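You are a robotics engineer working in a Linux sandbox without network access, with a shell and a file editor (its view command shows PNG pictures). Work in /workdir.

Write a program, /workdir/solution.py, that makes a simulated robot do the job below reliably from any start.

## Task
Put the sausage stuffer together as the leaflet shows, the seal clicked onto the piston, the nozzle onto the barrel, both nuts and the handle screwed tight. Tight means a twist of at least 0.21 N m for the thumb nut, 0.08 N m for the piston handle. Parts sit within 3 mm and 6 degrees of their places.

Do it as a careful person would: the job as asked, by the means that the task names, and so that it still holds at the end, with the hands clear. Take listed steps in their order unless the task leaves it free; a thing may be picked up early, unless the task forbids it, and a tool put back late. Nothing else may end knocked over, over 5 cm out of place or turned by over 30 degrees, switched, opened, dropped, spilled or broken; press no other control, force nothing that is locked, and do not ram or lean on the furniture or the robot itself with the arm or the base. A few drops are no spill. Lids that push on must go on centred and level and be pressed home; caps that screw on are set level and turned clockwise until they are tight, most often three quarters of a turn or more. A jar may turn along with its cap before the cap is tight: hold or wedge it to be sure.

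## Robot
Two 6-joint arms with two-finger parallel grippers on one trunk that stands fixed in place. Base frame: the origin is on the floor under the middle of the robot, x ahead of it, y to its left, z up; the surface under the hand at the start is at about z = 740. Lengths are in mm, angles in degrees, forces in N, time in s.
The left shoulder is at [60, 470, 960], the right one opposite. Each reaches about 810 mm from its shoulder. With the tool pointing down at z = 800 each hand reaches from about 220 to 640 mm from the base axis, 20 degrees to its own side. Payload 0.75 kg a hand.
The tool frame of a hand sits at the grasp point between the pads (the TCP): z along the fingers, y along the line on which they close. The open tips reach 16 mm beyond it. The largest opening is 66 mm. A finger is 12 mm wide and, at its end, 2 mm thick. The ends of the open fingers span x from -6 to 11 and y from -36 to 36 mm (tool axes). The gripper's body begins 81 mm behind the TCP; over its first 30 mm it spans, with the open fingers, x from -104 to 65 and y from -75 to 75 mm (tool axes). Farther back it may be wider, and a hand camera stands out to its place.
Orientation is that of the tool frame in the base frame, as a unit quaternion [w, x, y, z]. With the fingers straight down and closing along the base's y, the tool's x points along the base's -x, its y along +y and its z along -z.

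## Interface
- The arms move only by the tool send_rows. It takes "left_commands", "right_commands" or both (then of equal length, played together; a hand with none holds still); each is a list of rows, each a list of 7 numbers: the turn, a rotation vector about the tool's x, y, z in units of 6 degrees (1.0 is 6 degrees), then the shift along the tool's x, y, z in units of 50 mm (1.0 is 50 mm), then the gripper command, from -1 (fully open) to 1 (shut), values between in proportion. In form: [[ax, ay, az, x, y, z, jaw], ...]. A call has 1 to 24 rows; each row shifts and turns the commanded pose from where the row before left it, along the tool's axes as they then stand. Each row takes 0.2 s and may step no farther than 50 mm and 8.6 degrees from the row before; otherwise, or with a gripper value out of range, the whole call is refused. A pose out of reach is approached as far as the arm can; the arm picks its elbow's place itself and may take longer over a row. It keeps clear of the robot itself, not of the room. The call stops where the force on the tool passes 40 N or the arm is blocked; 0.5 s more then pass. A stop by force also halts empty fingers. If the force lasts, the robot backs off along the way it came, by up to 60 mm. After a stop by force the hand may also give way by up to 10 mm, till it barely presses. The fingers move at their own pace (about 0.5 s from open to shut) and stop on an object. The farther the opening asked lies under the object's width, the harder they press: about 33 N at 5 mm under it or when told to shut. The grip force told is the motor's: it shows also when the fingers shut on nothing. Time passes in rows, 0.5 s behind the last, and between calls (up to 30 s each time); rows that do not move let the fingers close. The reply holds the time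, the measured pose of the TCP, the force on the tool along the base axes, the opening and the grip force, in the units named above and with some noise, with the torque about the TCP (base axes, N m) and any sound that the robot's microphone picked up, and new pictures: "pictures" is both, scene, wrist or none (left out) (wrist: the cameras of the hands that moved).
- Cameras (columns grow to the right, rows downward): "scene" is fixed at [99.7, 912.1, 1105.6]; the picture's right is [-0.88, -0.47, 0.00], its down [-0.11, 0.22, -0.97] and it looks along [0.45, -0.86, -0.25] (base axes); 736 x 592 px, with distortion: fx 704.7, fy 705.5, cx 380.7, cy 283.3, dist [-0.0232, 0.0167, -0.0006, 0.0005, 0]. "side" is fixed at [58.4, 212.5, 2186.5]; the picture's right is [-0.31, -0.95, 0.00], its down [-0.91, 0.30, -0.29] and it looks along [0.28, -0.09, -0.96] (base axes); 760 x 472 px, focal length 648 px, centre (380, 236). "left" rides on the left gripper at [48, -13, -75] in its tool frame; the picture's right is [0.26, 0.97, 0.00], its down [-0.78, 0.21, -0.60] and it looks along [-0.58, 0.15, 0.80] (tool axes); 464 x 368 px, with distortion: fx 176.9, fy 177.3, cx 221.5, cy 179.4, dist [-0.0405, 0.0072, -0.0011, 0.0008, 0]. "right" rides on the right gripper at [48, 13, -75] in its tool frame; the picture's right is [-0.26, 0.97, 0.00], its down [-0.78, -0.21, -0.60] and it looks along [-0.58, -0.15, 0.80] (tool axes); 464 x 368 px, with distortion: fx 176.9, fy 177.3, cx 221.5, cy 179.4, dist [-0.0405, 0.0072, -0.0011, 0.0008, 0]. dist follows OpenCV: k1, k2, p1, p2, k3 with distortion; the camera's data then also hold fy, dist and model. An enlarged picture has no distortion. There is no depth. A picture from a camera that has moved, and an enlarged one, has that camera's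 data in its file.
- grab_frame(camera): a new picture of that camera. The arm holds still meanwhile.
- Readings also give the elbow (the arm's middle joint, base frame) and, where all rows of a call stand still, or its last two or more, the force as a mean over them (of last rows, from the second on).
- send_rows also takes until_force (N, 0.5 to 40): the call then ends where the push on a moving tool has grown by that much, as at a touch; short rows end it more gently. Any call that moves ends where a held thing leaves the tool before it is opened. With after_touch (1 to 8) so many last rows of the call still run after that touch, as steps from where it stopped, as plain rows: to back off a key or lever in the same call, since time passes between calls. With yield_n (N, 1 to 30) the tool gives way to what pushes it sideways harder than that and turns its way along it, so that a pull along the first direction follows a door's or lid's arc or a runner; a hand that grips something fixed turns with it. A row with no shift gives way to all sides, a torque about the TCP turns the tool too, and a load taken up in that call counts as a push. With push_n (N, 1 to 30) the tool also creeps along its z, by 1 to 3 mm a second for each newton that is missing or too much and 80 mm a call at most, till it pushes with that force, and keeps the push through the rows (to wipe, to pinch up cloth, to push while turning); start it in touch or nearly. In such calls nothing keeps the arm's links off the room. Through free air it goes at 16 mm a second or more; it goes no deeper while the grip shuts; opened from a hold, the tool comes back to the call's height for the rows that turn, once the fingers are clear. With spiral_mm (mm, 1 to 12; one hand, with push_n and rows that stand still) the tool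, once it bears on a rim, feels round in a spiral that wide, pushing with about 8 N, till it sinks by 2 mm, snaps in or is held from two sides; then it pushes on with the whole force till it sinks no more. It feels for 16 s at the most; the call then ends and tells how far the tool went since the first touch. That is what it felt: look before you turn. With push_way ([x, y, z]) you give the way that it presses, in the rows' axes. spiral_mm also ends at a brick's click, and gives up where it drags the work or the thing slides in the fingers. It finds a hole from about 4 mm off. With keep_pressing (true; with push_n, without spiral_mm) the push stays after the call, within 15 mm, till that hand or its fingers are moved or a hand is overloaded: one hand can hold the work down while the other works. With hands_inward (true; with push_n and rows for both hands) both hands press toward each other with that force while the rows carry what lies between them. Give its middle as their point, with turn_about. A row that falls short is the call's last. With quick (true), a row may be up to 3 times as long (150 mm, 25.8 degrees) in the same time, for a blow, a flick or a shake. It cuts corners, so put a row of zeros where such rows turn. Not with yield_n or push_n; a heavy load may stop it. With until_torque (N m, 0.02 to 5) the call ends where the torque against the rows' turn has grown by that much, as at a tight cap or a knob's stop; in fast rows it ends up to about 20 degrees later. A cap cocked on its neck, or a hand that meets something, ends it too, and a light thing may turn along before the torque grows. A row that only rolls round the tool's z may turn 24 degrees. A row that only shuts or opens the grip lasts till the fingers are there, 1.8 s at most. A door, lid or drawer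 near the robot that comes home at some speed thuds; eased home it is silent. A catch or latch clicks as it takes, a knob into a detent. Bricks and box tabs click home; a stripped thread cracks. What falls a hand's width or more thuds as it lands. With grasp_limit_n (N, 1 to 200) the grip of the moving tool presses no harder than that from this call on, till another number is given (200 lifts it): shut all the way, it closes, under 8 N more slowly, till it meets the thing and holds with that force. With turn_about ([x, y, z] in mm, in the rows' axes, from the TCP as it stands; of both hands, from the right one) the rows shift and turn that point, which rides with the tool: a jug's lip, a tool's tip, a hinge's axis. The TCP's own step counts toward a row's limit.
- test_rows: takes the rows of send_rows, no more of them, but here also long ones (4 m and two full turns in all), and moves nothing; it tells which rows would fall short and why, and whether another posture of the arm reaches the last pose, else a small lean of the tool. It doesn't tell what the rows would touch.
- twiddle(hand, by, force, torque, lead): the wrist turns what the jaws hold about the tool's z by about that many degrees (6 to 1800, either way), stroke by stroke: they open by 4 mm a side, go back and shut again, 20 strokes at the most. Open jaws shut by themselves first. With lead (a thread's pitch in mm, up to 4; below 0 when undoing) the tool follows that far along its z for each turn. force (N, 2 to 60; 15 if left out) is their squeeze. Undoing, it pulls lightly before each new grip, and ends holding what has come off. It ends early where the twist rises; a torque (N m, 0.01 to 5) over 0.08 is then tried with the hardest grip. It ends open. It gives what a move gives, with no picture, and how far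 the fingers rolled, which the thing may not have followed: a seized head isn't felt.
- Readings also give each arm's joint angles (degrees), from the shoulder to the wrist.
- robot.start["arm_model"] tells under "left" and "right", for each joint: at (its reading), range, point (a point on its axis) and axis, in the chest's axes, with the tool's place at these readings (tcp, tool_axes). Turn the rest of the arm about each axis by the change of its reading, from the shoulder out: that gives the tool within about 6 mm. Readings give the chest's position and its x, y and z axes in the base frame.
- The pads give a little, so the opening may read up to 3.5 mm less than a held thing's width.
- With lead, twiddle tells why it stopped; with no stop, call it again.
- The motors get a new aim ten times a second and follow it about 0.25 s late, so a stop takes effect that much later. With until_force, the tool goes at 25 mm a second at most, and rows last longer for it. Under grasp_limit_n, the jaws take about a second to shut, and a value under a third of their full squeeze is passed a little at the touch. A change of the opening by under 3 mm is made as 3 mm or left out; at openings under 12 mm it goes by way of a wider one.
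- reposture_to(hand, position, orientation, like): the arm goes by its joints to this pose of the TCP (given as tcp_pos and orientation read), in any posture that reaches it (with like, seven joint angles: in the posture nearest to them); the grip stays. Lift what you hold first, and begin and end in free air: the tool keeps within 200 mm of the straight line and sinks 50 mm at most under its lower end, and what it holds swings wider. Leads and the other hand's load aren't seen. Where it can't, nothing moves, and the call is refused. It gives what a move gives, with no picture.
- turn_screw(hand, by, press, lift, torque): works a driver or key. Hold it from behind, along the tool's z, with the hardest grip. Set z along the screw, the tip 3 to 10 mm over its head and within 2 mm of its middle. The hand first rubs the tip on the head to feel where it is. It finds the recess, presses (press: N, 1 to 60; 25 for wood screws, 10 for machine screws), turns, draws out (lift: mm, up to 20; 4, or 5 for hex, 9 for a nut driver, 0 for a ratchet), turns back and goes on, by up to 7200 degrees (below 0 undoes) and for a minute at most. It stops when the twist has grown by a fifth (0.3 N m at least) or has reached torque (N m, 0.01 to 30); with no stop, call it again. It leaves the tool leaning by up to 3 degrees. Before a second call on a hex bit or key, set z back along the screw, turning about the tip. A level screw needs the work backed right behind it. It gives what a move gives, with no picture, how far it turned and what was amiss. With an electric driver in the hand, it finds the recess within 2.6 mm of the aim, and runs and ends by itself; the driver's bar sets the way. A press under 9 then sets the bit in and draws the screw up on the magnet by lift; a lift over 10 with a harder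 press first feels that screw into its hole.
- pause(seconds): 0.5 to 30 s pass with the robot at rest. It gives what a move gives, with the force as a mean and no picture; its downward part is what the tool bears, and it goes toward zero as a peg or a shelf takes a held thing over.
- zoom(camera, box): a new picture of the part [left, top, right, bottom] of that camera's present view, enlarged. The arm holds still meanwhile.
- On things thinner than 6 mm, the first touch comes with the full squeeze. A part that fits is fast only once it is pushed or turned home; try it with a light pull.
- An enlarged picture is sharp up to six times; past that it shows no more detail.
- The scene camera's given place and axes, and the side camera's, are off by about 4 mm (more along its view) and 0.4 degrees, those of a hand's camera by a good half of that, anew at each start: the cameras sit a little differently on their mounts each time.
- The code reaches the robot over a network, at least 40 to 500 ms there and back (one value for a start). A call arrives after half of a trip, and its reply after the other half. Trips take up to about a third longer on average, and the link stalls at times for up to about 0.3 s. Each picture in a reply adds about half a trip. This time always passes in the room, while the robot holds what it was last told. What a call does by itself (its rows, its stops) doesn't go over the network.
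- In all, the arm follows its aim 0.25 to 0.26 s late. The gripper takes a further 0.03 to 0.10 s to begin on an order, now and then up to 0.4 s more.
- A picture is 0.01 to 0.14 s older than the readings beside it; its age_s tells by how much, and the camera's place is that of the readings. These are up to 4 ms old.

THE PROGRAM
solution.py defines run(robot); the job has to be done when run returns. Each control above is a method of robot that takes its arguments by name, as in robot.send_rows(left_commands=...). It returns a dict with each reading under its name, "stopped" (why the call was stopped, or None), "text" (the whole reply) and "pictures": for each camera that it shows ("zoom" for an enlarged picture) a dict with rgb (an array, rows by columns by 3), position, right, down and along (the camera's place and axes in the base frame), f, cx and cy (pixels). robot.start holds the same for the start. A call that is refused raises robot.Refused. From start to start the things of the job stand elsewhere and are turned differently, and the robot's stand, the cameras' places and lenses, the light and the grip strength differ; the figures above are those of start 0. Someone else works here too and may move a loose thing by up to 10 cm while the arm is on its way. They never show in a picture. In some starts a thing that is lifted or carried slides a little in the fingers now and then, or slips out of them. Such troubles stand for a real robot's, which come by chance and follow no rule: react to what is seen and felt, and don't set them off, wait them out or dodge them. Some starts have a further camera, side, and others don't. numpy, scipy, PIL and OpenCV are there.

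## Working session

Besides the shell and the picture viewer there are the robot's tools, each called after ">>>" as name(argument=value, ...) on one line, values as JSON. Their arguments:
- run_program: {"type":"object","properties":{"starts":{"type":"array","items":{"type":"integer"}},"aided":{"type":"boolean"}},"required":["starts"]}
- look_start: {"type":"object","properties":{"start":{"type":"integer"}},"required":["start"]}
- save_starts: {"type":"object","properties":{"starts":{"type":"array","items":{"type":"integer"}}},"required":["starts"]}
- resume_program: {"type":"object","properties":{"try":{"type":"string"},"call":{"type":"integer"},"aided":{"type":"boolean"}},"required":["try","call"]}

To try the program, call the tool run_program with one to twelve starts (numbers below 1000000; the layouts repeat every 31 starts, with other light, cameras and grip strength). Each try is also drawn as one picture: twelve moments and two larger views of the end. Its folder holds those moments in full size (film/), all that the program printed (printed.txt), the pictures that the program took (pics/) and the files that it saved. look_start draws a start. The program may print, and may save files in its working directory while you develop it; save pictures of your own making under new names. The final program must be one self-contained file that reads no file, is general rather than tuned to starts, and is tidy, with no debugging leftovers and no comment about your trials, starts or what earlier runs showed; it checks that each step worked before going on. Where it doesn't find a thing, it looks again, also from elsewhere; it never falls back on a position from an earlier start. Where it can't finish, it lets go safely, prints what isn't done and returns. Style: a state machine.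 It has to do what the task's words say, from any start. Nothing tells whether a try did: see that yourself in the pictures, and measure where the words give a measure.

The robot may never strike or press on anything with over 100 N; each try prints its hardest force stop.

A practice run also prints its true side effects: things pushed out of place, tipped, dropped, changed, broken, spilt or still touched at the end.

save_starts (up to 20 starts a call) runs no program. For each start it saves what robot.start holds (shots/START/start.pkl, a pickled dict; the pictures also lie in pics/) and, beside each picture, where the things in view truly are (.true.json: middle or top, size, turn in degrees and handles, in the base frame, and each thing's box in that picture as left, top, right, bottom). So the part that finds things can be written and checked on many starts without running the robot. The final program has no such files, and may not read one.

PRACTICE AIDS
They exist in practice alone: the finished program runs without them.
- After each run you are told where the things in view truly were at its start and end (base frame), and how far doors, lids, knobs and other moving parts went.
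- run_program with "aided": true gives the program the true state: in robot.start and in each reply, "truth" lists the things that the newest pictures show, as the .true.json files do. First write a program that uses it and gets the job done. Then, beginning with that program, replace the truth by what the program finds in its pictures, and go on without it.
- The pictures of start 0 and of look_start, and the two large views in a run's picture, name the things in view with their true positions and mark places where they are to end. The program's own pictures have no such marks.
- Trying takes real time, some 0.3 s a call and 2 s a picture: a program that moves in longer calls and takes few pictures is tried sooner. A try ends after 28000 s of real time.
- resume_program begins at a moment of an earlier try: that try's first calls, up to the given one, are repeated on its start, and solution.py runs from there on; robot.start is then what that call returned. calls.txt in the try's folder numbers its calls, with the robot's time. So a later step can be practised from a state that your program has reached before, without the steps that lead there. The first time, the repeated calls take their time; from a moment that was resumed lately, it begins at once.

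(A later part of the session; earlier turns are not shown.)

```bash
cd /workdir && cat src/dev.py src/harness.py solution.py offline.py lay.py mont.py; ls runs; ls shots/0
```

```text
import pickle,time
from kin import *
def pose(r,h):
    q=r[h+'_orientation']; return frame(r[h+'_tcp_pos'],Rotation.from_quat([q[1],q[2],q[3],q[0]]).as_matrix())
def joints(r,h): return np.delete(r[h+'_joint angles'],2)
class A0:
    def __init__(s,robot,h):
        s.r=robot;s.h=h;s.cmd=pose(robot.start,h);s.last=robot.start;s.jaw=-1;s.log=[]
        s.band=np.array([.2,.6,.6,.3,.3,.5])
    @property
    def T(s): return pose(s.last,s.h)
    @property
    def q(s): return inverse(s.h,s.T,joints(s.last,s.h))
    def send(s,Ts,**k):
        for i in range(0,len(Ts),24):
            rows=[]
            for T in Ts[i:i+24]:
                D=inv(s.cmd)@T; rows.append(list(rotvec(D)/6)+list(D[:3,3]/50)+[s.jaw]); s.cmd=T
            s.last=s.r.send_rows(**{s.h+'_commands':rows},**k)
            s.log.append((s.cmd,{a:b for a,b in s.last.items() if a!='pictures'}))
            if s.last['stopped']: print('STOP',s.last['stopped']); break
        return s.last
    def line(s,T,step=40,still=0,**k):
        d,a=gap(s.cmd,T); n=int(max(d/step,a/8))+1
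        return s.send([blend(s.cmd,T,(i+1)/n) for i in range(n)]+[T]*still,**k)
    def settle(s,T,n=4,show=False):
        qs=inverse(s.h,T,s.q)
        for i in range(n):
            q=s.q; c=inverse(s.h,s.cmd,q); e=qs-q; lag=c-q
            if show: print('   ',np.round(s.T[:3,3]-T[:3,3],1),np.round(e,2),np.round(lag,2))
            if gap(s.T,T)[0]<.3 and gap(s.T,T)[1]<.3: break
            tol=np.array([.02,.03,.04,.1,.07,.2])
            new=c.copy()
            for j in range(6):
                if abs(e[j])<tol[j]: continue
                sg=np.sign(e[j])
                new[j]=qs[j]+sg*max(sg*lag[j],.7*s.band[j])
            s.send([forward(s.h,new)]*2)
        if show: print('  =',np.round(s.T[:3,3]-T[:3,3],1),np.round(qs-s.q,2))
def truth(r): 
    d={}
    for t in r.get('truth',[]): d.setdefault(t['name'],[]).append(t)
    return d
def cam_of(p): return frame(p['position'],np.array([p['right'],p['down'],p['along']]).T)
import json
def loadpic(f):
    p=json.load(open(f[:-4]+'.json')); p['rgb']=cv2.imread(f)[:,:,::-1].copy(); return p
def overlay(pic,items,screens=(),s=2,gain=.75):
    from see import Outline
    im=cv2.resize((255*(pic.rgb[:,:,::-1]/255.)**gain).astype(np.uint8),None,fx=s,fy=s,interpolation=cv2.INTER_CUBIC)
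    for group,T in items:
        o=Outline(pic,group,T,screens,spacing=5)
        if not len(o.points): continue
        uv,n,J=o.project(T); off,w,_=o.match(T,.7)
        for p,a,b in zip(uv,off,w):
            cv2.circle(im,tuple(int(x) for x in ((p+.5)*s-.5)*16),14,(0,255,0) if abs(a)<1 and b>.3 else (255,128,0),-1,cv2.LINE_AA,4)
    return im
NAME={'stuffer base':'base','stuffer barrel':'barrel','sausage nozzle':'nozzle','stuffer piston':'piston','piston seal':'seal','guide bridge':'bridge','thumb nut':'nut','piston handle':'handle','parts tray':'tray'}
def true_pose(t):
    n=NAME.get(t['name']); c=t['centre']; z=t['foot_top_z'][0]; y=t['yaw']
    if n in('base','bridge','tray'): return frame((c[0],c[1],z))@rz(y-90)
    if n=='barrel': return frame((c[0],c[1],z))@rz(y-90)@shift(-17)
    if n=='nozzle': return frame(c)@rz(y-90)@shift(-50)
    if n in('nut','piston'): y+=30
    return frame((c[0],c[1],z))@rz(y)
np.set_printoptions(suppress=True,linewidth=170,precision=2)
from dev import *
import rig as R, os, builtins
from hands import *
os.makedirs('ov',exist_ok=True)
LOG=open('log.txt','a')
def say(*a): print(*a,file=LOG,flush=True)
STATE={'n':0,'calls':0,'wrench':[]}
def fmt(T): return '(%.1f %.1f %.1f | yaw %.1f tilt %.1f)'%(*T[:3,3],yaw_of(T),tilt_of(T))
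def _read(self,picture,camera,names,least=0.4,_o=R.Rig.read):
    W=self.world; fits=[]; of=W.fit
    def fit(p,c,n,start=None):
        T0=W.relative(n,c)[0]; f=of(p,c,n,start); fits.append((n,f,untwist(inv(T0)@f.pose),W.screens(c,n))); return f
    W.fit=fit
    try: seen=_o(self,picture,camera,names,least)
    finally: del W.fit
    STATE['n']+=1
    say('  pic %d %s f=%.0f:'%(STATE['n'],camera,picture.f),'; '.join('%s%s %.2f n%d s%.1f %s'%(n,'' if n in seen else ' REJECT',f.score,f.count,f.surprise,np.round(d,1)) for n,f,d,_ in fits))
    from see import Outline
    im=(255*(picture.rgb[:,:,::-1]/255.)**.75).astype(np.uint8).copy()
    for n,f,_,scr in fits:
        o=Outline(picture,W.meshes(n),f.pose,scr,spacing=6)
        if len(o):
            for p in o.project(f.pose)[0]: cv2.circle(im,tuple(int(x) for x in p*16),12,(0,255,0) if n in seen else (255,0,255),-1,cv2.LINE_AA,4)
    cv2.imwrite('ov/%03d.jpg'%STATE['n'],im)
    return seen
R.Rig.read=_read
def _call(self,control,_o=R.Rig.call,**k):
    r=_o(self,control,**k); STATE['calls']+=1
    for t in r.get('truth',[]): STATE.setdefault('truth',{})[t['name']]=t
    extra=[l for l in r['text'].split('\n') if not l.startswith(('clock','left_','right_','left joints','right joints','chest','stops so far','picture','truth')) and l.strip()]
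    if control!='zoom' and (r['stopped'] or extra): say('  call',STATE['calls'],control,r['stopped'],' / '.join(extra)[:400])
    return r
R.Rig.call=_call
def _zoom(self,camera,box=None,_o=R.Rig.zoom):
    STATE['calls']+=1; return _o(self,camera,box)
R.Rig.zoom=_zoom
def seed(job,start):
    W=job.world; tr=truth(start)
    for n,ts in tr.items():
        if n not in NAME: continue
        k=NAME[n]; ts=sorted([t for t in ts if t['centre'][0]<560 or k!='tray'],key=lambda t:-t['centre'][1])
        for i,t in enumerate(ts):
            name=k if k not in('nut','tray') else ('left ','right ')[i if len(ts)>1 else int(t['centre'][1]<0)]+k
            T=true_pose(t)
            if k=='tray': T[2,3]=740
            W.put(name,T,(3,3,.3,.3,.3,3))
def save(job,tag):
    robot=job.robot; job.robot=None
    pickle.dump((job,STATE),open('state_%s.pkl'%tag,'wb')); job.robot=robot
    say('SAVED',tag,'at call',STATE['calls'])
def load(robot,path):
    job,st=pickle.load(open(path,'rb')); job.robot=robot; STATE.update(st); return job
def status(job,hand,tag=''):
    a=job.arms[hand]; say(tag,'tool',fmt(a.pose),'open %.1f'%a.opening,'F',np.round(a.force,1),'M',a.torque,'call',STATE['calls'])
def calibrate(job,hand):
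    W=job.world; a=job.arms[hand]; B=W.pose('base'); c=B[:3,3]+[0,0,60]
    home=bearing(shoulder(hand)-c)
    for side,height,lean,dist in ((0,50,5,300),(-55,40,15,260),(55,55,-10,260),(10,20,35,260)):
        T=tool_frame((0,0,0),home+side,lean); eye=c+dist*(heading(home+side)*np.cos(np.radians(height))+UP*np.sin(np.radians(height)))
        T=frame(eye-(T@CAMERA_MOUNT[hand])[:3,3])@T
        if posture(hand,T) is None: say('skip',side); continue
        try: job.go(hand,T,66)
        except NoWay as e: say(e); continue
        job.look(hand,['base'])
        if side in(0,55): job.look(hand,[hand])
    say(hand,'errors',W.errors[hand][:6],'doubt',W.doubt(hand,'base'))

def rel(job,name,other,tag=''):
    h=[h for h in SIDE if job.world.rides_on(name,h)]
    say(tag,name,'in',other,fmt(job.world.relative(name,other)[0]),'sd',np.round(job.world.doubt(name,other),1),'F',np.round(job.arms[h[0]].force,1) if h else '','call',STATE['calls'])
def inhand(job,hand,name,grasp): say('in hand',untwist(job.world.relative(name,hand)[0]@grasp.pose),job.world.doubt(name,hand),'open',job.arms[hand].opening)

def bring(job,hand,name,target,seat,out,entry,needed,radius=55,focus=None):
    W=job.world; a=job.arms[hand]; out=np.array(out,float)
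    def tool(x): return W.pose(target)@frame(x*out)@seat@inv(W.relative(name,hand)[0])
    job.go(hand,tool(entry+16))
    for x in (entry+10,entry+5):
        a.glide(tool(x))
        job.measure(name,target,np.eye(4),needed,ball(apply(W.pose(target),seat[:3,3]+out*entry if focus is None else focus),radius),free=[OTHER[hand]])
        rel(job,name,target)
    d=-W.pose(target)[:3,:3]@out
    a.settle(tool(entry+3),.6,W.relative(name,hand)[0][:3,3],d); rel(job,name,target,'settled')
    return tool,d
def fetch(job,name,target,seats,out,entry,mating,hands=tuple(SIDE)):
    W=job.world; B=W.pose(target); out=np.array(out,float)
    hand,grasp,way=job.choose(name,[[B@frame(x*out)@s for x in (0,entry+16)] for s in seats],hands,mating=mating)
    say('TAKE',name,hand,'lean %.0f'%(180-tilt_of(grasp.pose)),fmt(grasp.pose)); a=job.arms[hand]
    job.park(OTHER[hand])
    job.take(hand,name,grasp); status(job,hand,'taken')
    a.glide(shift(z=40)@a.pose); status(job,hand,'lifted')
    job.look(hand,[name]); inhand(job,hand,name,grasp)
    return hand,a,grasp,inv(B)@way[0]
import sys; sys.path.insert(0,'/workdir/src')
from harness import *
def run(robot):
    job=Hands(robot); W=job.world; seed(job,robot.start)
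    a=job.arms['right']
    a.travel(tool_frame((330,-250,950),180))
    def test(T,w):
        rows=[];cur=a.aim
        for G in (frame(T[:3,3]+[0,0,180],T),T):
            d=untwist(inv(cur)@G); rows.append([*map(float,d[3:]/6),*map(float,d[:3]/50),1-2*w/66]); cur=G
        return robot.test_rows(right_commands=rows)['text']
    for w in (66,30):
      a.jaws(w)
      for y in (-250,-392):
        for side in (180,90,0):
            for x in range(290,190,-8):
                t=test(tool_frame((x,y,765),side),w)
                if 'short' in t and 'no row' not in t.lower() or 'robot' in t: break
            say(w,y,side,x,t[:230].replace('\n',' / '))
    job.park('right'); calibrate(job,'left'); job.park('left'); calibrate(job,'right'); job.look('scene',['base'])
    for y,move in ((75,(-90,0,0)),(-75,(-90,-40,0)),(75,(40,-30,0))):
        hand,grasp,_=job.choose('base',[[]],grasps=post_grasps(y)); a=job.arms[hand]; job.park(OTHER[hand])
        say('DRAG',hand,fmt(grasp.pose))
        B=W.pose('base'); job.go(hand,B@grasp.pose@shift(z=-45),grasp.opening); job.look(hand,['base'])
        B=W.pose('base'); a.glide(B@grasp.pose); a.settle(B@grasp.pose,1.2); a.jaws(0); a.jaws(0); status(job,hand,'gripped')
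        T0=a.pose; move=np.array(move,float); d=unit(move)
        path=a.line(frame(move)@T0,6); a.follow(path[:1]*3+path,[4*d,8*d,11*d]+[13*d]*len(path)); status(job,hand,'dragged')
        a.push(a.pose); status(job,hand,'eased'); went=a.pose[:3,3]-T0[:3,3]; a.jaws(34); a.glide(a.pose@shift(z=-45))
        r=job.call('grab_frame',camera='scene'); t=true_pose(STATE['truth']['stuffer base'])
        say('went',went,'from',fmt(B),'to',fmt(t),'post',apply(t,(0,y,0))-apply(B,(0,y,0)))
        W.put('base',t,(2,2,.2,.2,.2,2)); job.look(hand,['base'])
import sys; sys.path.insert(0,'/workdir/src')
import os; os.makedirs('/tmp/off',exist_ok=True); os.chdir('/tmp/off')
from harness import *
L=pickle.load(open('/workdir/layouts.pkl','rb'))
class Fake:
    def __init__(s,n):
        s.start=pickle.load(open(f'/workdir/shots/{n}/start.pkl','rb')); s.start['truth']=[t for ts in L[n].values() for t in ts]
def make(n,cls=Hands):
    r=Fake(n); job=cls(r); seed(job,r.start); return job
if __name__=='__main__':
    job=make(24); W=job.world; seat=shift(z=PLATE)
    t=time.time(); hand,grasp,way=job.choose('barrel',[[W.pose('base')@shift(z=z)@seat for z in (0,45)]],mating=['base']); print(time.time()-t,hand,fmt(grasp.pose))
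    t=time.time(); p=route(Room(W,hand),job.arms[hand].q,inverse(hand,W.pose('barrel')@grasp.pose@shift(z=-45)),26); print(time.time()-t,len(p))
    t=time.time(); watch=W.relative('barrel','base')[1]; print(job.best_view('right',['base'],job.points('base'),watch),time.time()-t)
import sys; sys.path.insert(0,'/workdir/src')
from dev import *
from parts import *
L=pickle.load(open('layouts.pkl','rb'))
S=.33
def px(p): return (int((800-p[1])*S*16),int((850-p[0])*S*16))
def poly(im,T,pts,c):
    P=apply(T,np.c_[np.asarray(pts,float),np.zeros(len(pts))]); cv2.polylines(im,[np.array([px(p) for p in P])],True,c,1,cv2.LINE_AA,4)
def circ(r): return oblong(r,r,r)
def draw(poses,title):
    im=np.full((int(800*S),int(1600*S),3),255,np.uint8)
    for h in SIDE:
        poly(im,frame(shoulder(h)),oblong(570,570,570,20),(200,200,200)); poly(im,frame(shoulder(h)),circ(20),(0,0,0))
    poly(im,np.eye(4),rectangle(60,190,-800,800),(150,150,150))
    for n,T in poses:
        k=n.split()[-1]
        if k=='tray': poly(im,T,oblong(160,140,20),(120,120,120))
        if k=='base':
            c=(0,0,220) if n=='base' else (0,160,0)
            poly(im,T,oblong(62.5,100,19.5),c); poly(im,T,rectangle(40,155,-8,8),c)
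        if k=='barrel': poly(im,T,circ(40),(0,0,0)); poly(im,T,rectangle(40,74,-11,11),(0,0,0))
        if k=='nozzle': poly(im,T,[(0,15),(0,-15),(100,-7),(100,7)],(200,0,0))
        if k=='piston': poly(im,T,circ(36),(200,100,0)); poly(im,T,circ(8),(200,100,0))
        if k=='seal': poly(im,T,circ(36),(0,0,220))
        if k=='bridge': poly(im,T,oblong(17,93,16),(0,0,220))
        if k=='nut': poly(im,T,circ(15),(0,0,0))
        if k=='handle': poly(im,T,oblong(50,9,5),(0,0,0))
        if k=='other': poly(im,T,circ(22),(0,150,150))
    cv2.putText(im,title,(3,14),0,.5,(0,0,0),1)
    return im
def layout(s): return [(NAME.get(n,'other'),true_pose(t) if n in NAME else frame(t['centre'])) for n,ts in L[s].items() for t in ts]
if __name__=='__main__':
    from mont import mont
    mont([draw(layout(s),str(s))[:, 40:-40] for s in range(31)],4)
import cv2,sys,numpy as np,glob
def mont(fs,cols,out='v/a.png',w=None,gain=1.0):
    ims=[cv2.imread(f) if isinstance(f,str) else f for f in fs]
    W=w or max(i.shape[1] for i in ims)
    ims=[cv2.resize(i,(W,int(i.shape[0]*W/i.shape[1])),interpolation=cv2.INTER_AREA if W<i.shape[1] else cv2.INTER_CUBIC) for i in ims]
    if gain!=1: ims=[(255*(i/255.)**(1/gain)).astype(np.uint8) for i in ims]
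    for f,i in zip(fs,ims):
        if isinstance(f,str): cv2.putText(i,f.split('/')[-1][:-4],(3,14),0,.45,(0,255,255),1)
    rows=[]
    for k in range(0,len(ims),cols):
        r=ims[k:k+cols];H=max(i.shape[0] for i in r)
        r=[np.pad(i,((0,H-i.shape[0]),(0,0),(0,0))) for i in r]
        while len(r)<cols: r.append(r[0]*0)
        rows.append(np.hstack(r))
    cv2.imwrite(out,np.vstack(rows))
if __name__=='__main__':
    mont(sys.argv[4:],int(sys.argv[1]),w=int(sys.argv[2]) or None,gain=float(sys.argv[3]))
003_start14
004_start0
005_start0
006_start0
007_start24
008_start17
009_start17
009_start24
009_start25
010_start24
011_start24
012_start24
013_start24
014_start24
015_start24
016_start24
017_start17
017_start2
017_start25
018_start25
019_start24
020_start24
021_start55
022_start55
023_start55
024_start55
025_start55
026_start55
027_start55
028_start55
029_start55
030_start55
031_start55
032_start35
pics
start.pkl
```

View /workdir/start0/pics/000_scene.png

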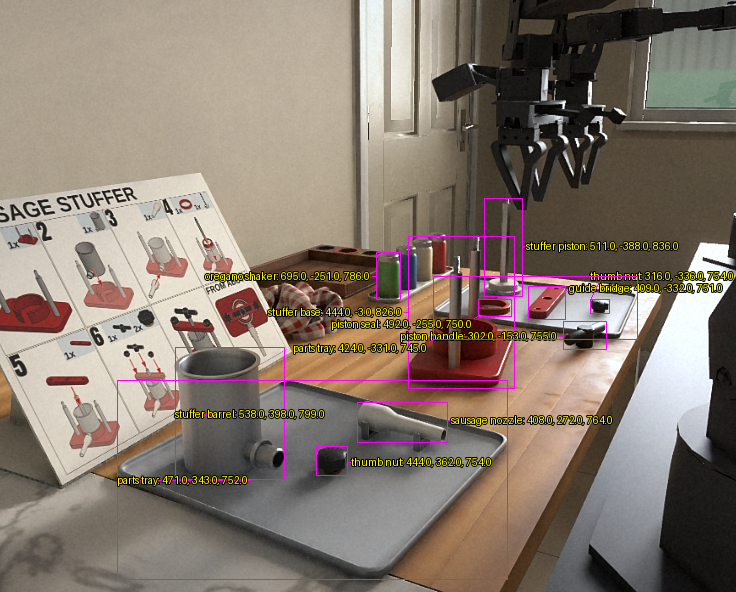

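View /workdir/start0/pics/000_side.png

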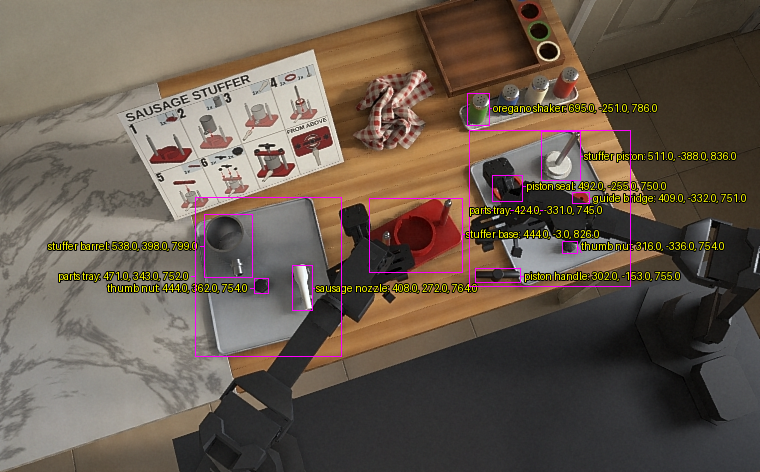

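```bash
cd /workdir && python lay.py && for r in 019_start24 020_start24 030_start55 031_start55 032_start35; do echo == $r; ls runs/$r; done; cat runs/032_start35/log.txt | tail -30
```

```text
== 019_start24
calls.txt
film
film.png
log.txt
ov
pics
printed.txt
solution.py
state_hover.pkl
state_nozzle.pkl
== 020_start24
calls.txt
film
film.png
log.txt
ov
pics
printed.txt
solution.py
state_nozzle.pkl
== 030_start55
calls.txt
film
film.png
log.txt
ov
pics
printed.txt
solution.py
state_seated.pkl
== 031_start55
calls.txt
film
film.png
log.txt
ov
pics
printed.txt
solution.py
state_nut1.pkl
== 032_start35
calls.txt
film
film.png
log.txt
ov
pics
printed.txt
solution.py
66 -250 180 202 right hand would fall short: row 2 (row 2: the arm would meet the robot's body; short by 21.0 mm and 0.0 degrees; no clear posture reaches the last pose from here; it does with the tool turned by [-11.0, 11.0, 0.0] degrees about t
66 -250 90 234 right hand would fall short: row 2 (row 2: the arm would meet the robot's body; short by 14.0 mm and 0.0 degrees; no clear posture reaches the last pose from here; it does with the tool turned by [0.0, 15.0, 0.0] degrees about the
66 -250 0 290 right hand would fall short: row 1, 2 (row 1: joint 6 at its end (1 is at the shoulder); short by 12.0 mm and 46.0 degrees; another posture of the arm reaches the last pose)
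66 -392 180 202 right hand would fall short: row 2 (row 2: the arm would meet the robot's body; short by 25.0 mm and 0.0 degrees; no clear posture reaches the last pose from here; it does with the tool turned by [-11.0, 11.0, 0.0] degrees about t
66 -392 90 234 right hand would fall short: row 2 (row 2: the arm would meet the robot's body; short by 17.0 mm and 0.0 degrees; no clear posture reaches the last pose from here; it does with the tool turned by [0.0, 15.0, 0.0] degrees about the
66 -392 0 290 right hand would fall short: row 1, 2 (row 1: joint 6 at its end (1 is at the shoulder); short by 20.0 mm and 26.0 degrees; another posture of the arm reaches the last pose)
30 -250 180 202 right hand would fall short: row 2 (row 2: the arm would meet the robot's body; short by 21.0 mm and 0.0 degrees; no clear posture reaches the last pose from here; it does with the tool turned by [-11.0, 11.0, 0.0] degrees about t
30 -250 90 210 right hand would fall short: row 2 (row 2: the arm would meet the robot's body; short by 37.0 mm and 0.0 degrees; no clear posture reaches the last pose from here; it does with the tool turned by [0.0, 15.0, 0.0] degrees about the
30 -250 0 290 right hand would fall short: row 1, 2 (row 1: joint 6 at its end (1 is at the shoulder); short by 12.0 mm and 46.0 degrees; another posture of the arm reaches the last pose)
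30 -392 180 202 right hand would fall short: row 2 (row 2: the arm would meet the robot's body; short by 25.0 mm and 0.0 degrees; no clear posture reaches the last pose from here; it does with the tool turned by [-11.0, 11.0, 0.0] degrees about t
30 -392 90 226 right hand would fall short: row 2 (row 2: the arm would meet the robot's body; short by 33.0 mm and 0.0 degrees; no clear posture reaches the last pose from here; it does with the tool turned by [0.0, 15.0, 0.0] degrees about the
30 -392 0 290 right hand would fall short: row 1, 2 (row 1: joint 6 at its end (1 is at the shoulder); short by 20.0 mm and 26.0 degrees; another posture of the arm reaches the last pose)
  pic 1 left f=254: base 0.74 n429 s0.4 [ 5.1  3.7  0.2  0.4 -0.5 -1.3]
  pic 2 left f=194: left 0.80 n204 s1.7 [ 3.  -0.2 -2.9 -0.2 -0.2  0.2]
  pic 3 left f=283: base 0.74 n551 s2.4 [-1.3 -0.1  0.5  0.3  0.9  0.3]
skip 55
skip 10
left errors [ 0.17 -0.16 -0.01 -0.7   0.39  1.67] doubt [0.83 0.44 1.37 0.21 0.2  0.2 ]
  pic 4 right f=251: base 0.91 n451 s1.2 [ 4.1 12.8 -8.4  1.2 -2.2 -1.8]
  pic 5 right f=196: right 0.84 n195 s1.8 [ 2.   1.   1.1  0.1 -0.3 -0.1]
  pic 6 right f=316: base 0.87 n507 s1.3 [-1.6  1.6  1.8  0.   0.1 -0.3]
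skip 55
  pic 7 right f=302: base 0.81 n525 s0.9 [-0.  -3.2  0.  -0.2 -0.1  0.2]
right errors [ 0.68 -0.22  0.51 -0.43 -2.86 -1.2 ] doubt [0.63 0.47 1.31 0.21 0.2  0.21]
  pic 8 scene f=2048: base 0.80 n719 s1.8 [-6.8 -4.8 -0.9 -0.3 -0.2 -0.9]
DRAG right (-1.5 80.8 66.2 | yaw -75.0 tilt 130.0)
  pic 9 right f=308: base 0.93 n496 s1.2 [-0.6 -1.1 -0.7  0.1  0.  -0.2]
gripped tool (518.6 -70.3 806.0 | yaw 104.8 tilt 129.7) open 15.6 F [-4.6 -2.1  1.1] M [ 0.01 -0.15 -0.2 ] call 28
dragged tool (428.6 -74.9 806.3 | yaw 104.1 tilt 129.6) open 15.8 F [15.4  2.8  0.1] M [-0.01 -0.31 -0.23] call 29
eased tool (428.3 -73.9 805.9 | yaw 104.3 tilt 129.5) open 15.8 F [ 4.9  3.4 -0.1] M [-0.02  0.01 -0.01] call 30
```

View /workdir/v/a.png

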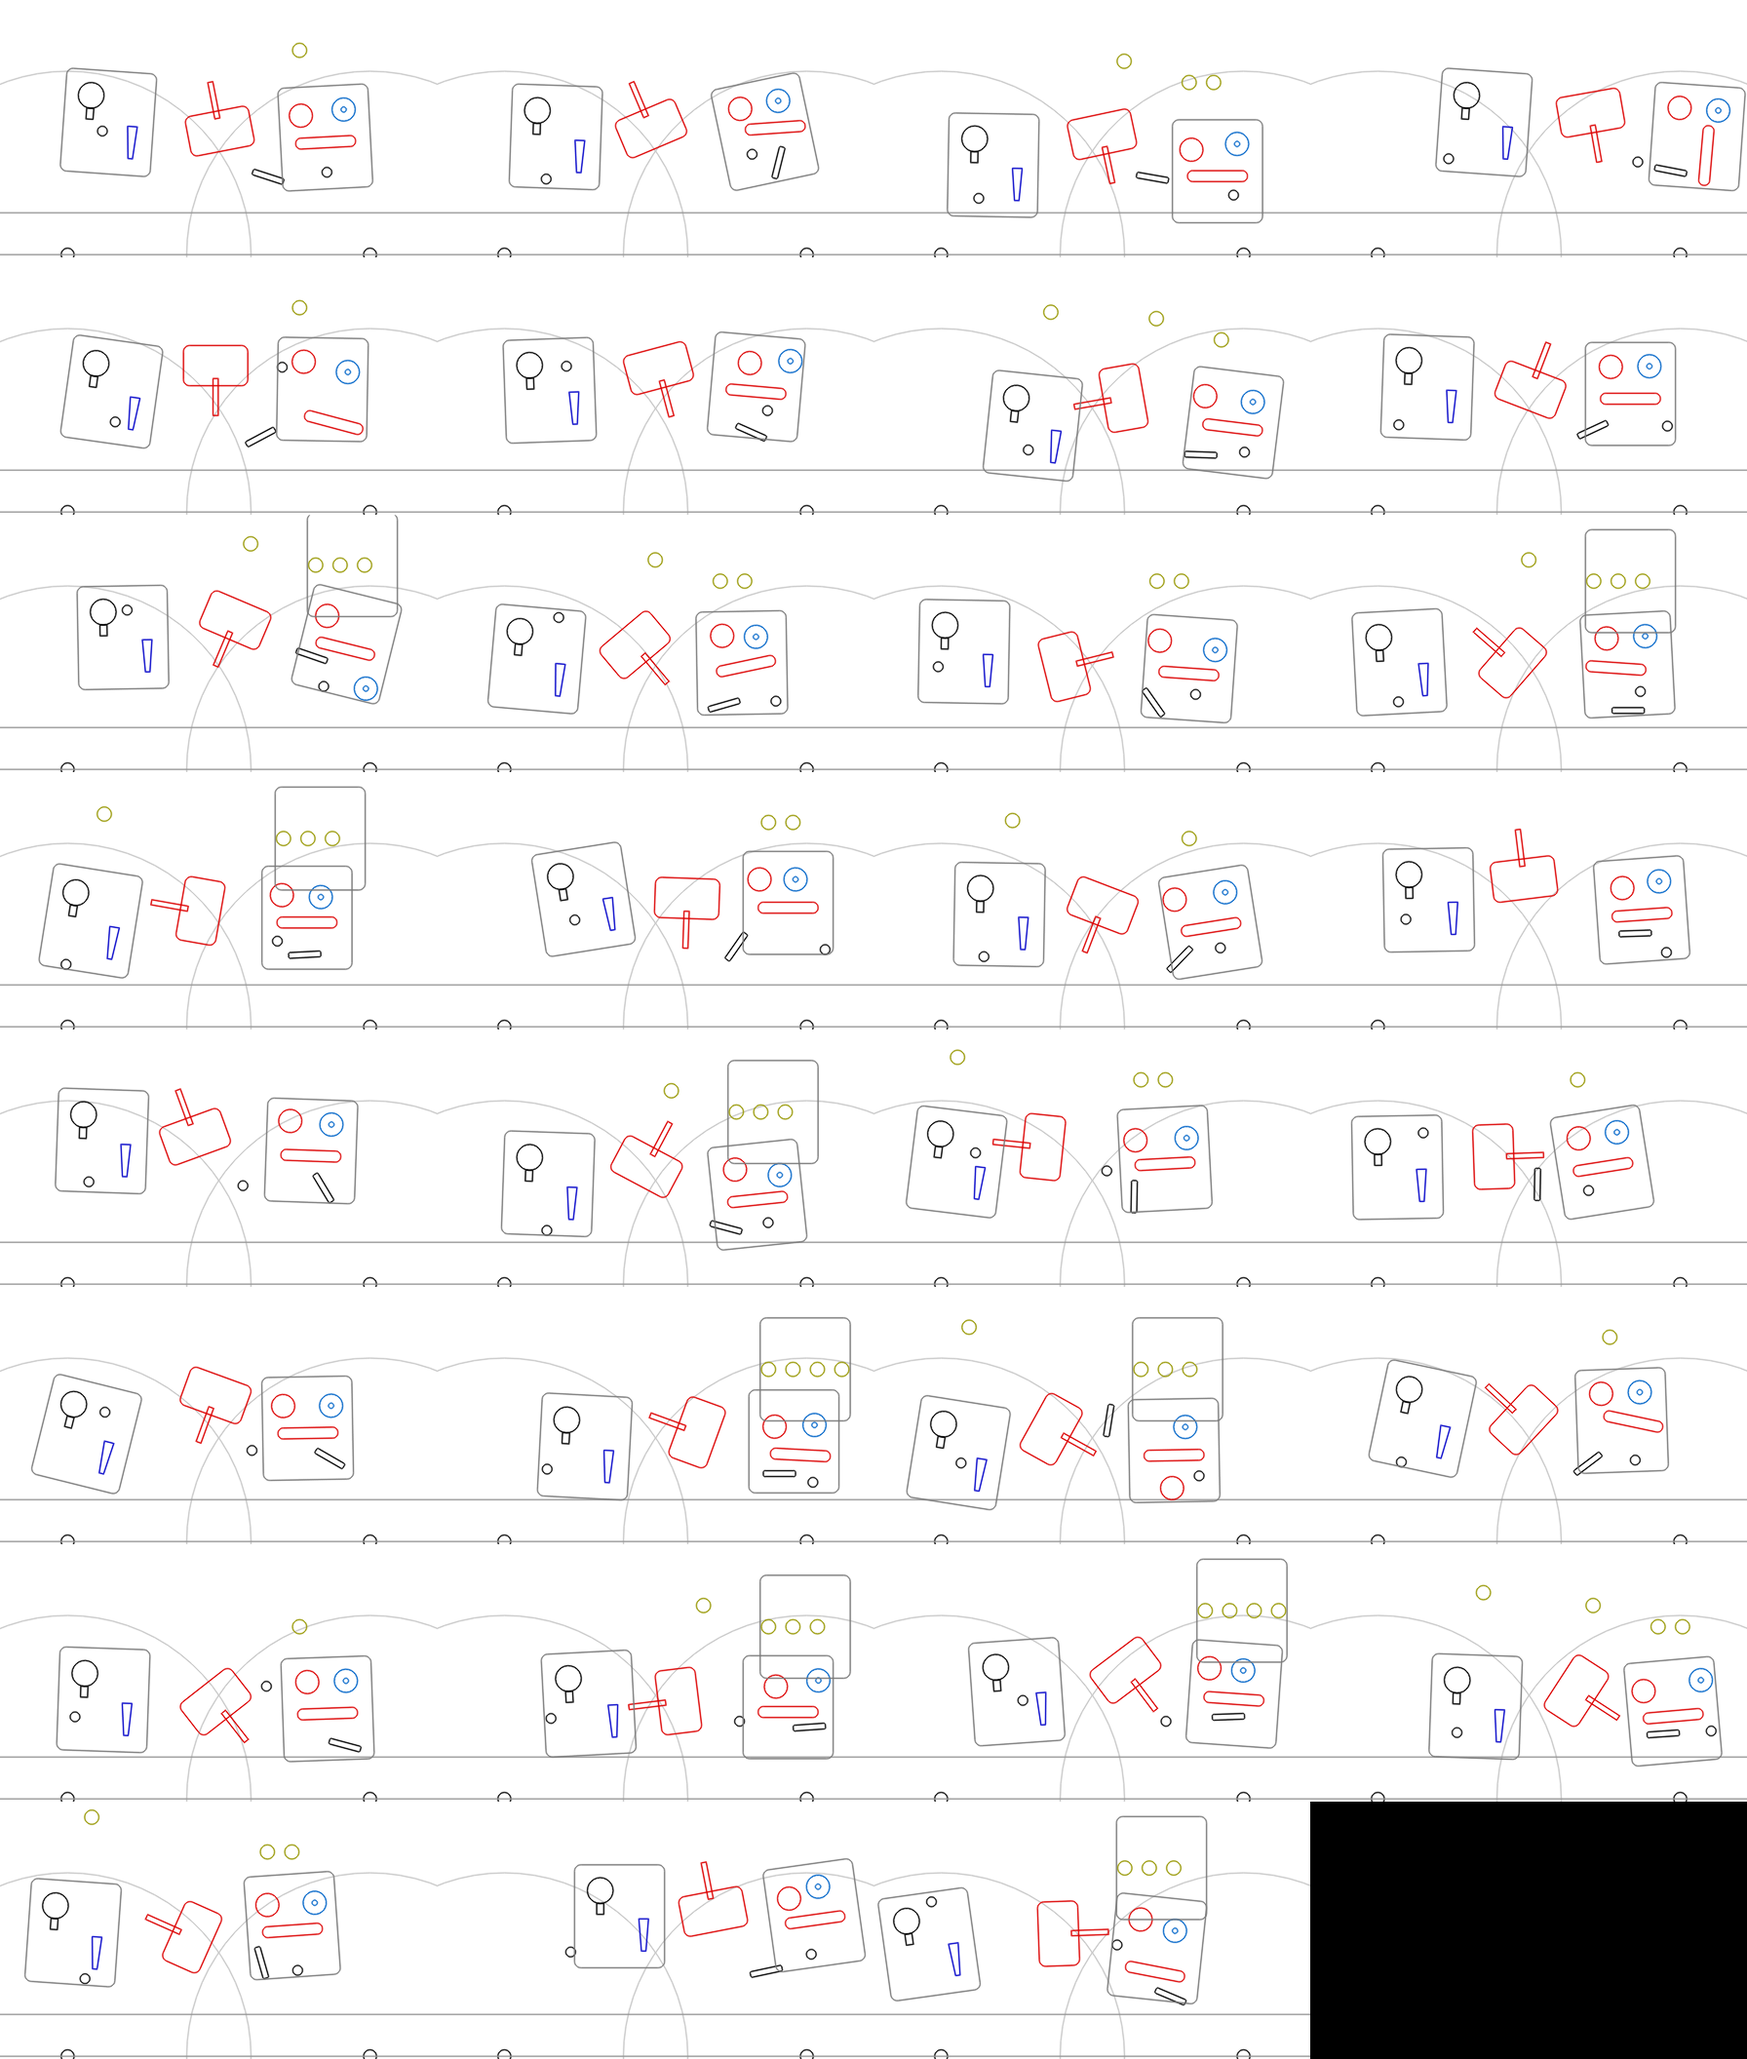

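```bash
cd /workdir && for r in 020_start24 021_start55 022_start55 023_start55 024_start55 025_start55; do echo "== $r"; cat runs/$r/solution.py | tail -n +3; done
```

```text
== 020_start24
def run(robot):
    job=load(robot,'/workdir/runs/019_start24/state_hover.pkl'); W=job.world
    seat=shift(COLLAR_X,0,OUTLET_Z); hand='left'; a=job.arms[hand]
    def tool(x): return W.pose('barrel')@shift(x)@seat@inv(W.relative('nozzle',hand)[0])
    d=-W.pose('barrel')[:3,0]
    for x,f in ((14,0),(0,0),(0,10),(0,20),(0,25),(0,30),(0,35),(0,40),(0,45)):
        a.push(tool(x),f*d,rest=3); rel(job,'nozzle','barrel','push %d %d'%(x,f)); 
        J=jacobian(hand,a.q); say('   along',a.force@d,'lag',a.lag-a.sag,'tau',-(np.degrees(J[:3].T)@a.force/1000+J[3:].T@a.torque))
    say(job.reply['text'])
    a.push(a.pose)
    job.let_go(hand,'nozzle','barrel',40); a.glide(a.pose@shift(z=-45))
    W.loosen('nozzle',(5,1,1,1,1,1)); W.loosen('base',(5,5,.1,.1,.1,2)); job.look(hand,['base','barrel','nozzle']); job.look('scene',['base','barrel','nozzle']); rel(job,'nozzle','barrel'); rel(job,'barrel','base'); rel(job,'base',None)
    job.look('scene',['nozzle'],ball(W.pose('nozzle')[:3,3],40))
    save(job,'nozzle')
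    r=robot.grab_frame(camera='scene')
    for t in r['truth']:
        if t['name'] in('stuffer base','stuffer barrel','sausage nozzle'): say(t)
== 021_start55
def run(robot):
    job=Hands(robot); W=job.world; seed(job,robot.start)
    job.park('right'); calibrate(job,'left'); job.park('left'); calibrate(job,'right'); job.park('right')
    job.look('scene',['base'])
    save(job,'cal')
    hand,a,grasp,seat=fetch(job,'barrel','base',[shift(z=CUP_FLOOR)],UP,33,['base'])
    tool,d=bring(job,hand,'barrel','base',seat,UP,33,(.3,.3,.6,.4,.4,.5),75)
    for z,f in ((26,0),(0,0),(0,5)):
        a.push(tool(z),f*d); rel(job,'barrel','base','push')
    a.push(a.pose)
    job.let_go(hand,'barrel','base',26); a.glide(a.pose@shift(z=-45))
    W.loosen('barrel',(1,1,2,1,1,1)); job.look(hand,['base','barrel']); job.look('scene',['base','barrel']); rel(job,'barrel','base')
    save(job,'barrel')
    hand,a,grasp,seat=fetch(job,'nozzle','barrel',[shift(COLLAR_X,0,OUTLET_Z)@rx(r) for r in range(-75,76,15)],(1,0,0),19,['base','barrel'])
    tool,d=bring(job,hand,'nozzle','barrel',seat,(1,0,0),19,(.6,.3,.3,9,.6,.6))
    save(job,'hover')
    for x,f in ((14,0),(0,0),(0,5),(0,10),(0,14),(0,18),(0,22),(0,26)):
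        a.push(tool(x),f*d,rest=3); rel(job,'nozzle','barrel','push %d %d'%(x,f)); say('   along',a.force@d,a.opening)
        if 'click' in job.reply['text']: break
    a.push(a.pose)
    job.let_go(hand,'nozzle','barrel',40); a.glide(a.pose@shift(z=-45))
    W.loosen('nozzle',(5,1,1,1,1,1)); W.loosen('base',(5,5,.1,.1,.1,2)); job.look(hand,['base','barrel','nozzle']); job.look('scene',['base','barrel','nozzle']); rel(job,'nozzle','barrel'); rel(job,'barrel','base'); rel(job,'base',None)
    job.look(hand,['nozzle'],ball(W.pose('nozzle')[:3,3],30))
    save(job,'nozzle')
    hand,a,grasp,seat=fetch(job,'seal','piston',[shift(z=FLANGE)@rz(r) for r in range(0,360,20)],UP,180,['piston'])
    save(job,'sealheld')
== 022_start55
def run(robot):
    job=load(robot,'/workdir/runs/021_start55/state_nozzle.pkl'); W=job.world
    W.put('nozzle',frame((262,-52,753))@rz(-145),(3,3,3,3,3,3))
    job.park('left')
    a=job.arms['right']
    job.measure('piston','right',np.eye(4),(1.5,1.5,1.5,1,1,9),free=['right'])
    hand,a,grasp,seat=fetch(job,'seal','piston',[shift(z=19)@rz(r) for r in range(0,360,20)],UP,170,['piston'])
    save(job,'sealheld')
    tool,d=bring(job,hand,'seal','piston',seat,UP,170,(1,1,1.5,1.5,1.5,99))
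    inhand(job,hand,'seal',grasp)
    a.glide(tool(20),10); job.look(hand,['piston','seal']); rel(job,'seal','piston')
    a.glide(tool(8)); job.measure('seal','piston',np.eye(4),(.3,.3,.4,.5,.5,99),ball(apply(W.pose('piston'),(0,0,20)),45)); rel(job,'seal','piston'); inhand(job,hand,'seal',grasp)
    a.settle(tool(4),.6,W.relative('seal',hand)[0][:3,3],d); rel(job,'seal','piston')
    save(job,'sealhover')
    for z,f in ((-1,0),(-4,0),(-4,3)):
        a.push(tool(z),f*d); rel(job,'seal','piston','push')
    a.push(a.pose)
    job.let_go(hand,'seal','piston',14); a.glide(shift(z=20)@a.pose)
    W.loosen('seal',(1.5,1.5,4,4,4,1)); W.loosen('piston',(2,2,.1,.1,.1,2)); job.look(hand,['piston','seal'],ball(apply(W.pose('piston'),(0,0,20)),45)); job.look('scene',['piston','seal'],ball(apply(W.pose('piston'),(0,0,20)),45)); rel(job,'seal','piston')
    save(job,'sealon')
== 023_start55
def run(robot):
    job=Hands(robot); W=job.world; seed(job,robot.start)
    job.park('right'); calibrate(job,'left'); job.park('left'); calibrate(job,'right'); job.look('scene',['base'])
    hand,a,grasp,seat=fetch(job,'barrel','base',[shift(z=CUP_FLOOR)],UP,34,['base'])
    tool,d=bring(job,hand,'barrel','base',seat,UP,34,(.4,.4,.8,.4,.4,.6),70)
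    a.push(tool(-1),3*d); rel(job,'barrel','base','in'); a.push(a.pose)
    job.let_go(hand,'barrel','base',20); a.glide(shift(z=45)@a.pose); W.loosen('barrel',(.5,.5,.5,.3,.3,.5)); job.look(hand,['barrel'])
    job.park('left'); save(job,'barrel')
    a=job.arms['right']
    job.measure('piston','right',np.eye(4),(1.5,1.5,1.5,1,1,9),free=['right'])
    hand,a,grasp,seat=fetch(job,'seal','piston',[shift(z=17)@rz(r) for r in range(0,360,20)],UP,172,['piston'])
    save(job,'sealheld')
    tool,d=bring(job,hand,'seal','piston',seat,UP,172,(1,1,1.5,1.5,1.5,99))
    inhand(job,hand,'seal',grasp)
    a.glide(tool(22),10); job.look(hand,['piston','seal']); rel(job,'seal','piston')
    near=ball(apply(W.pose('piston'),(0,0,20)),45)
    a.glide(tool(10)); job.measure('seal','piston',np.eye(4),(.3,.3,.4,.5,.5,99),near); rel(job,'seal','piston'); inhand(job,hand,'seal',grasp)
    a.settle(tool(6),.6,W.relative('seal',hand)[0][:3,3],d); rel(job,'seal','piston')
    save(job,'sealhover')
    a.push(tool(0)); rel(job,'seal','piston','push')
    job.let_go(hand,'seal','piston',14); a.glide(shift(z=15)@a.pose); a.glide(a.pose@shift(z=-45))
    W.loosen('seal',(1.5,1.5,4,4,4,1)); W.loosen('piston',(2,2,.1,.1,.1,2)); job.look(hand,['piston','seal'],near); job.look('scene',['piston','seal'],near); rel(job,'seal','piston')
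    save(job,'sealon')
    hand,grasp,_=job.choose('seal',[[]],[hand],grasps=seal_presses()); say('PRESS lean %.0f'%(180-tilt_of(grasp.pose)),fmt(grasp.pose))
    def tool(z): return W.pose('piston')@shift(z=z)@rz(yaw_of(W.relative('seal','piston')[0]))@grasp.pose
    job.go(hand,tool(30)@shift(z=-45),64); a.glide(tool(28)); job.look(hand,['piston','seal'],near); job.look(hand,[hand]); a.settle(tool(24),1,loose=UP)
    save(job,'presshover')
    for z,f in ((16,0),(12,0),(8,0),(8,6),(8,12),(8,18)):
        a.push(tool(z),-f*UP); status(job,hand,'press z=%.1f'%(inv(W.pose('piston'))@a.pose@inv(grasp.pose))[2,3])
        if 'heard' in job.reply['text']: break
    a.push(tool(30))
    W.loosen('seal',(1.5,1.5,6,4,4,1)); W.loosen('piston',(2,2,.1,.1,.1,2)); job.look(hand,['piston','seal'],near); job.look('scene',['piston','seal'],near); rel(job,'seal','piston')
    a.glide(a.pose@shift(z=-45)); save(job,'sealed')
== 024_start55
def run(robot):
    job=load(robot,'/workdir/runs/023_start55/state_sealed.pkl'); W=job.world
    hand,a,grasp,seat=fetch(job,'piston','barrel',[shift(z=3)@rz(r) for r in range(0,360,15)],UP,107,['barrel'])
    save(job,'pistonheld')
    tool,d=bring(job,hand,'piston','barrel',seat,UP,107,(.5,.5,1,.5,.5,99),55)
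    inhand(job,hand,'piston',grasp)
    save(job,'pistonhover')
    for z in (98,80,50,20,4,0,-2):
        a.push(tool(z),step=6); rel(job,'piston','barrel','push %d'%z)
    a.push(a.pose)
    job.let_go(hand,'piston','barrel',36); a.glide(a.pose@shift(z=-50))
    W.loosen('piston',(1,1,2,.5,.5,3)); job.measure('piston','barrel',shift(z=175),(.4,.4,.6,1,1,3),ball(apply(W.pose('piston'),(0,0,150)),50)); rel(job,'piston','barrel')
    save(job,'piston')
    hand,a,grasp,seat=fetch(job,'bridge','base',[shift(z=POST_SHOULDER)@rz(r) for r in (0,180)],UP,54,['base','piston'])
    save(job,'bridgeheld')
    tool,d=bring(job,hand,'bridge','base',seat,UP,54,(.5,.5,1,.5,.5,.4),95,(0,0,180))
    inhand(job,hand,'bridge',grasp); rel(job,'bridge','piston')
    save(job,'bridgehover')
    for z in (48,42,34,26):
        a.push(tool(z),step=6); rel(job,'bridge','base','push %d'%z)
    job.measure('bridge','base',np.eye(4),(.3,.3,1,.5,.5,.2),ball(apply(W.pose('base'),(0,0,165)),95),free=[OTHER[hand]]); rel(job,'bridge','base')
    a.settle(tool(23),.5,W.relative('bridge',hand)[0][:3,3],d); rel(job,'bridge','base','settled')
    for z in (16,8,0,-2):
        a.push(tool(z),step=6); rel(job,'bridge','base','push %d'%z)
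    a.push(a.pose)
    job.let_go(hand,'bridge','base',52); a.glide(a.pose@shift(z=-70))
    W.loosen('bridge',(1,1,2,.5,.5,.5)); job.look(hand,['bridge']); job.look('scene',['bridge']); rel(job,'bridge','base')
    save(job,'bridge')
== 025_start55
def run(robot):
    job=load(robot,'/workdir/runs/024_start55/state_piston.pkl'); W=job.world
    hand,a,grasp,seat=fetch(job,'bridge','base',[shift(z=POST_SHOULDER)@rz(r) for r in (0,180)],UP,54,['base','piston'])
    save(job,'bridgeheld')
    tool,d=bring(job,hand,'bridge','base',seat,UP,54,(.5,.5,1,.5,.5,.4),95,(0,0,180))
    inhand(job,hand,'bridge',grasp); rel(job,'bridge','piston')
    save(job,'bridgehover')
    for z in (48,42,34,26):
        a.push(tool(z),step=6); rel(job,'bridge','base','push %d'%z)
    job.measure('bridge','base',np.eye(4),(.3,.3,1,.5,.5,.2),ball(apply(W.pose('base'),(0,0,165)),95),free=[OTHER[hand]]); rel(job,'bridge','base')
    a.settle(tool(23),.5,W.relative('bridge',hand)[0][:3,3],d); rel(job,'bridge','base','settled')
    for z in (16,8,0,-2):
        a.push(tool(z),step=6); rel(job,'bridge','base','push %d'%z)
    a.push(a.pose)
    job.let_go(hand,'bridge','base',52); a.glide(a.pose@shift(z=-70))
    W.loosen('bridge',(1,1,2,.5,.5,.5)); job.look(hand,['bridge']); job.look('scene',['bridge']); rel(job,'bridge','base')
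    save(job,'bridge')
```

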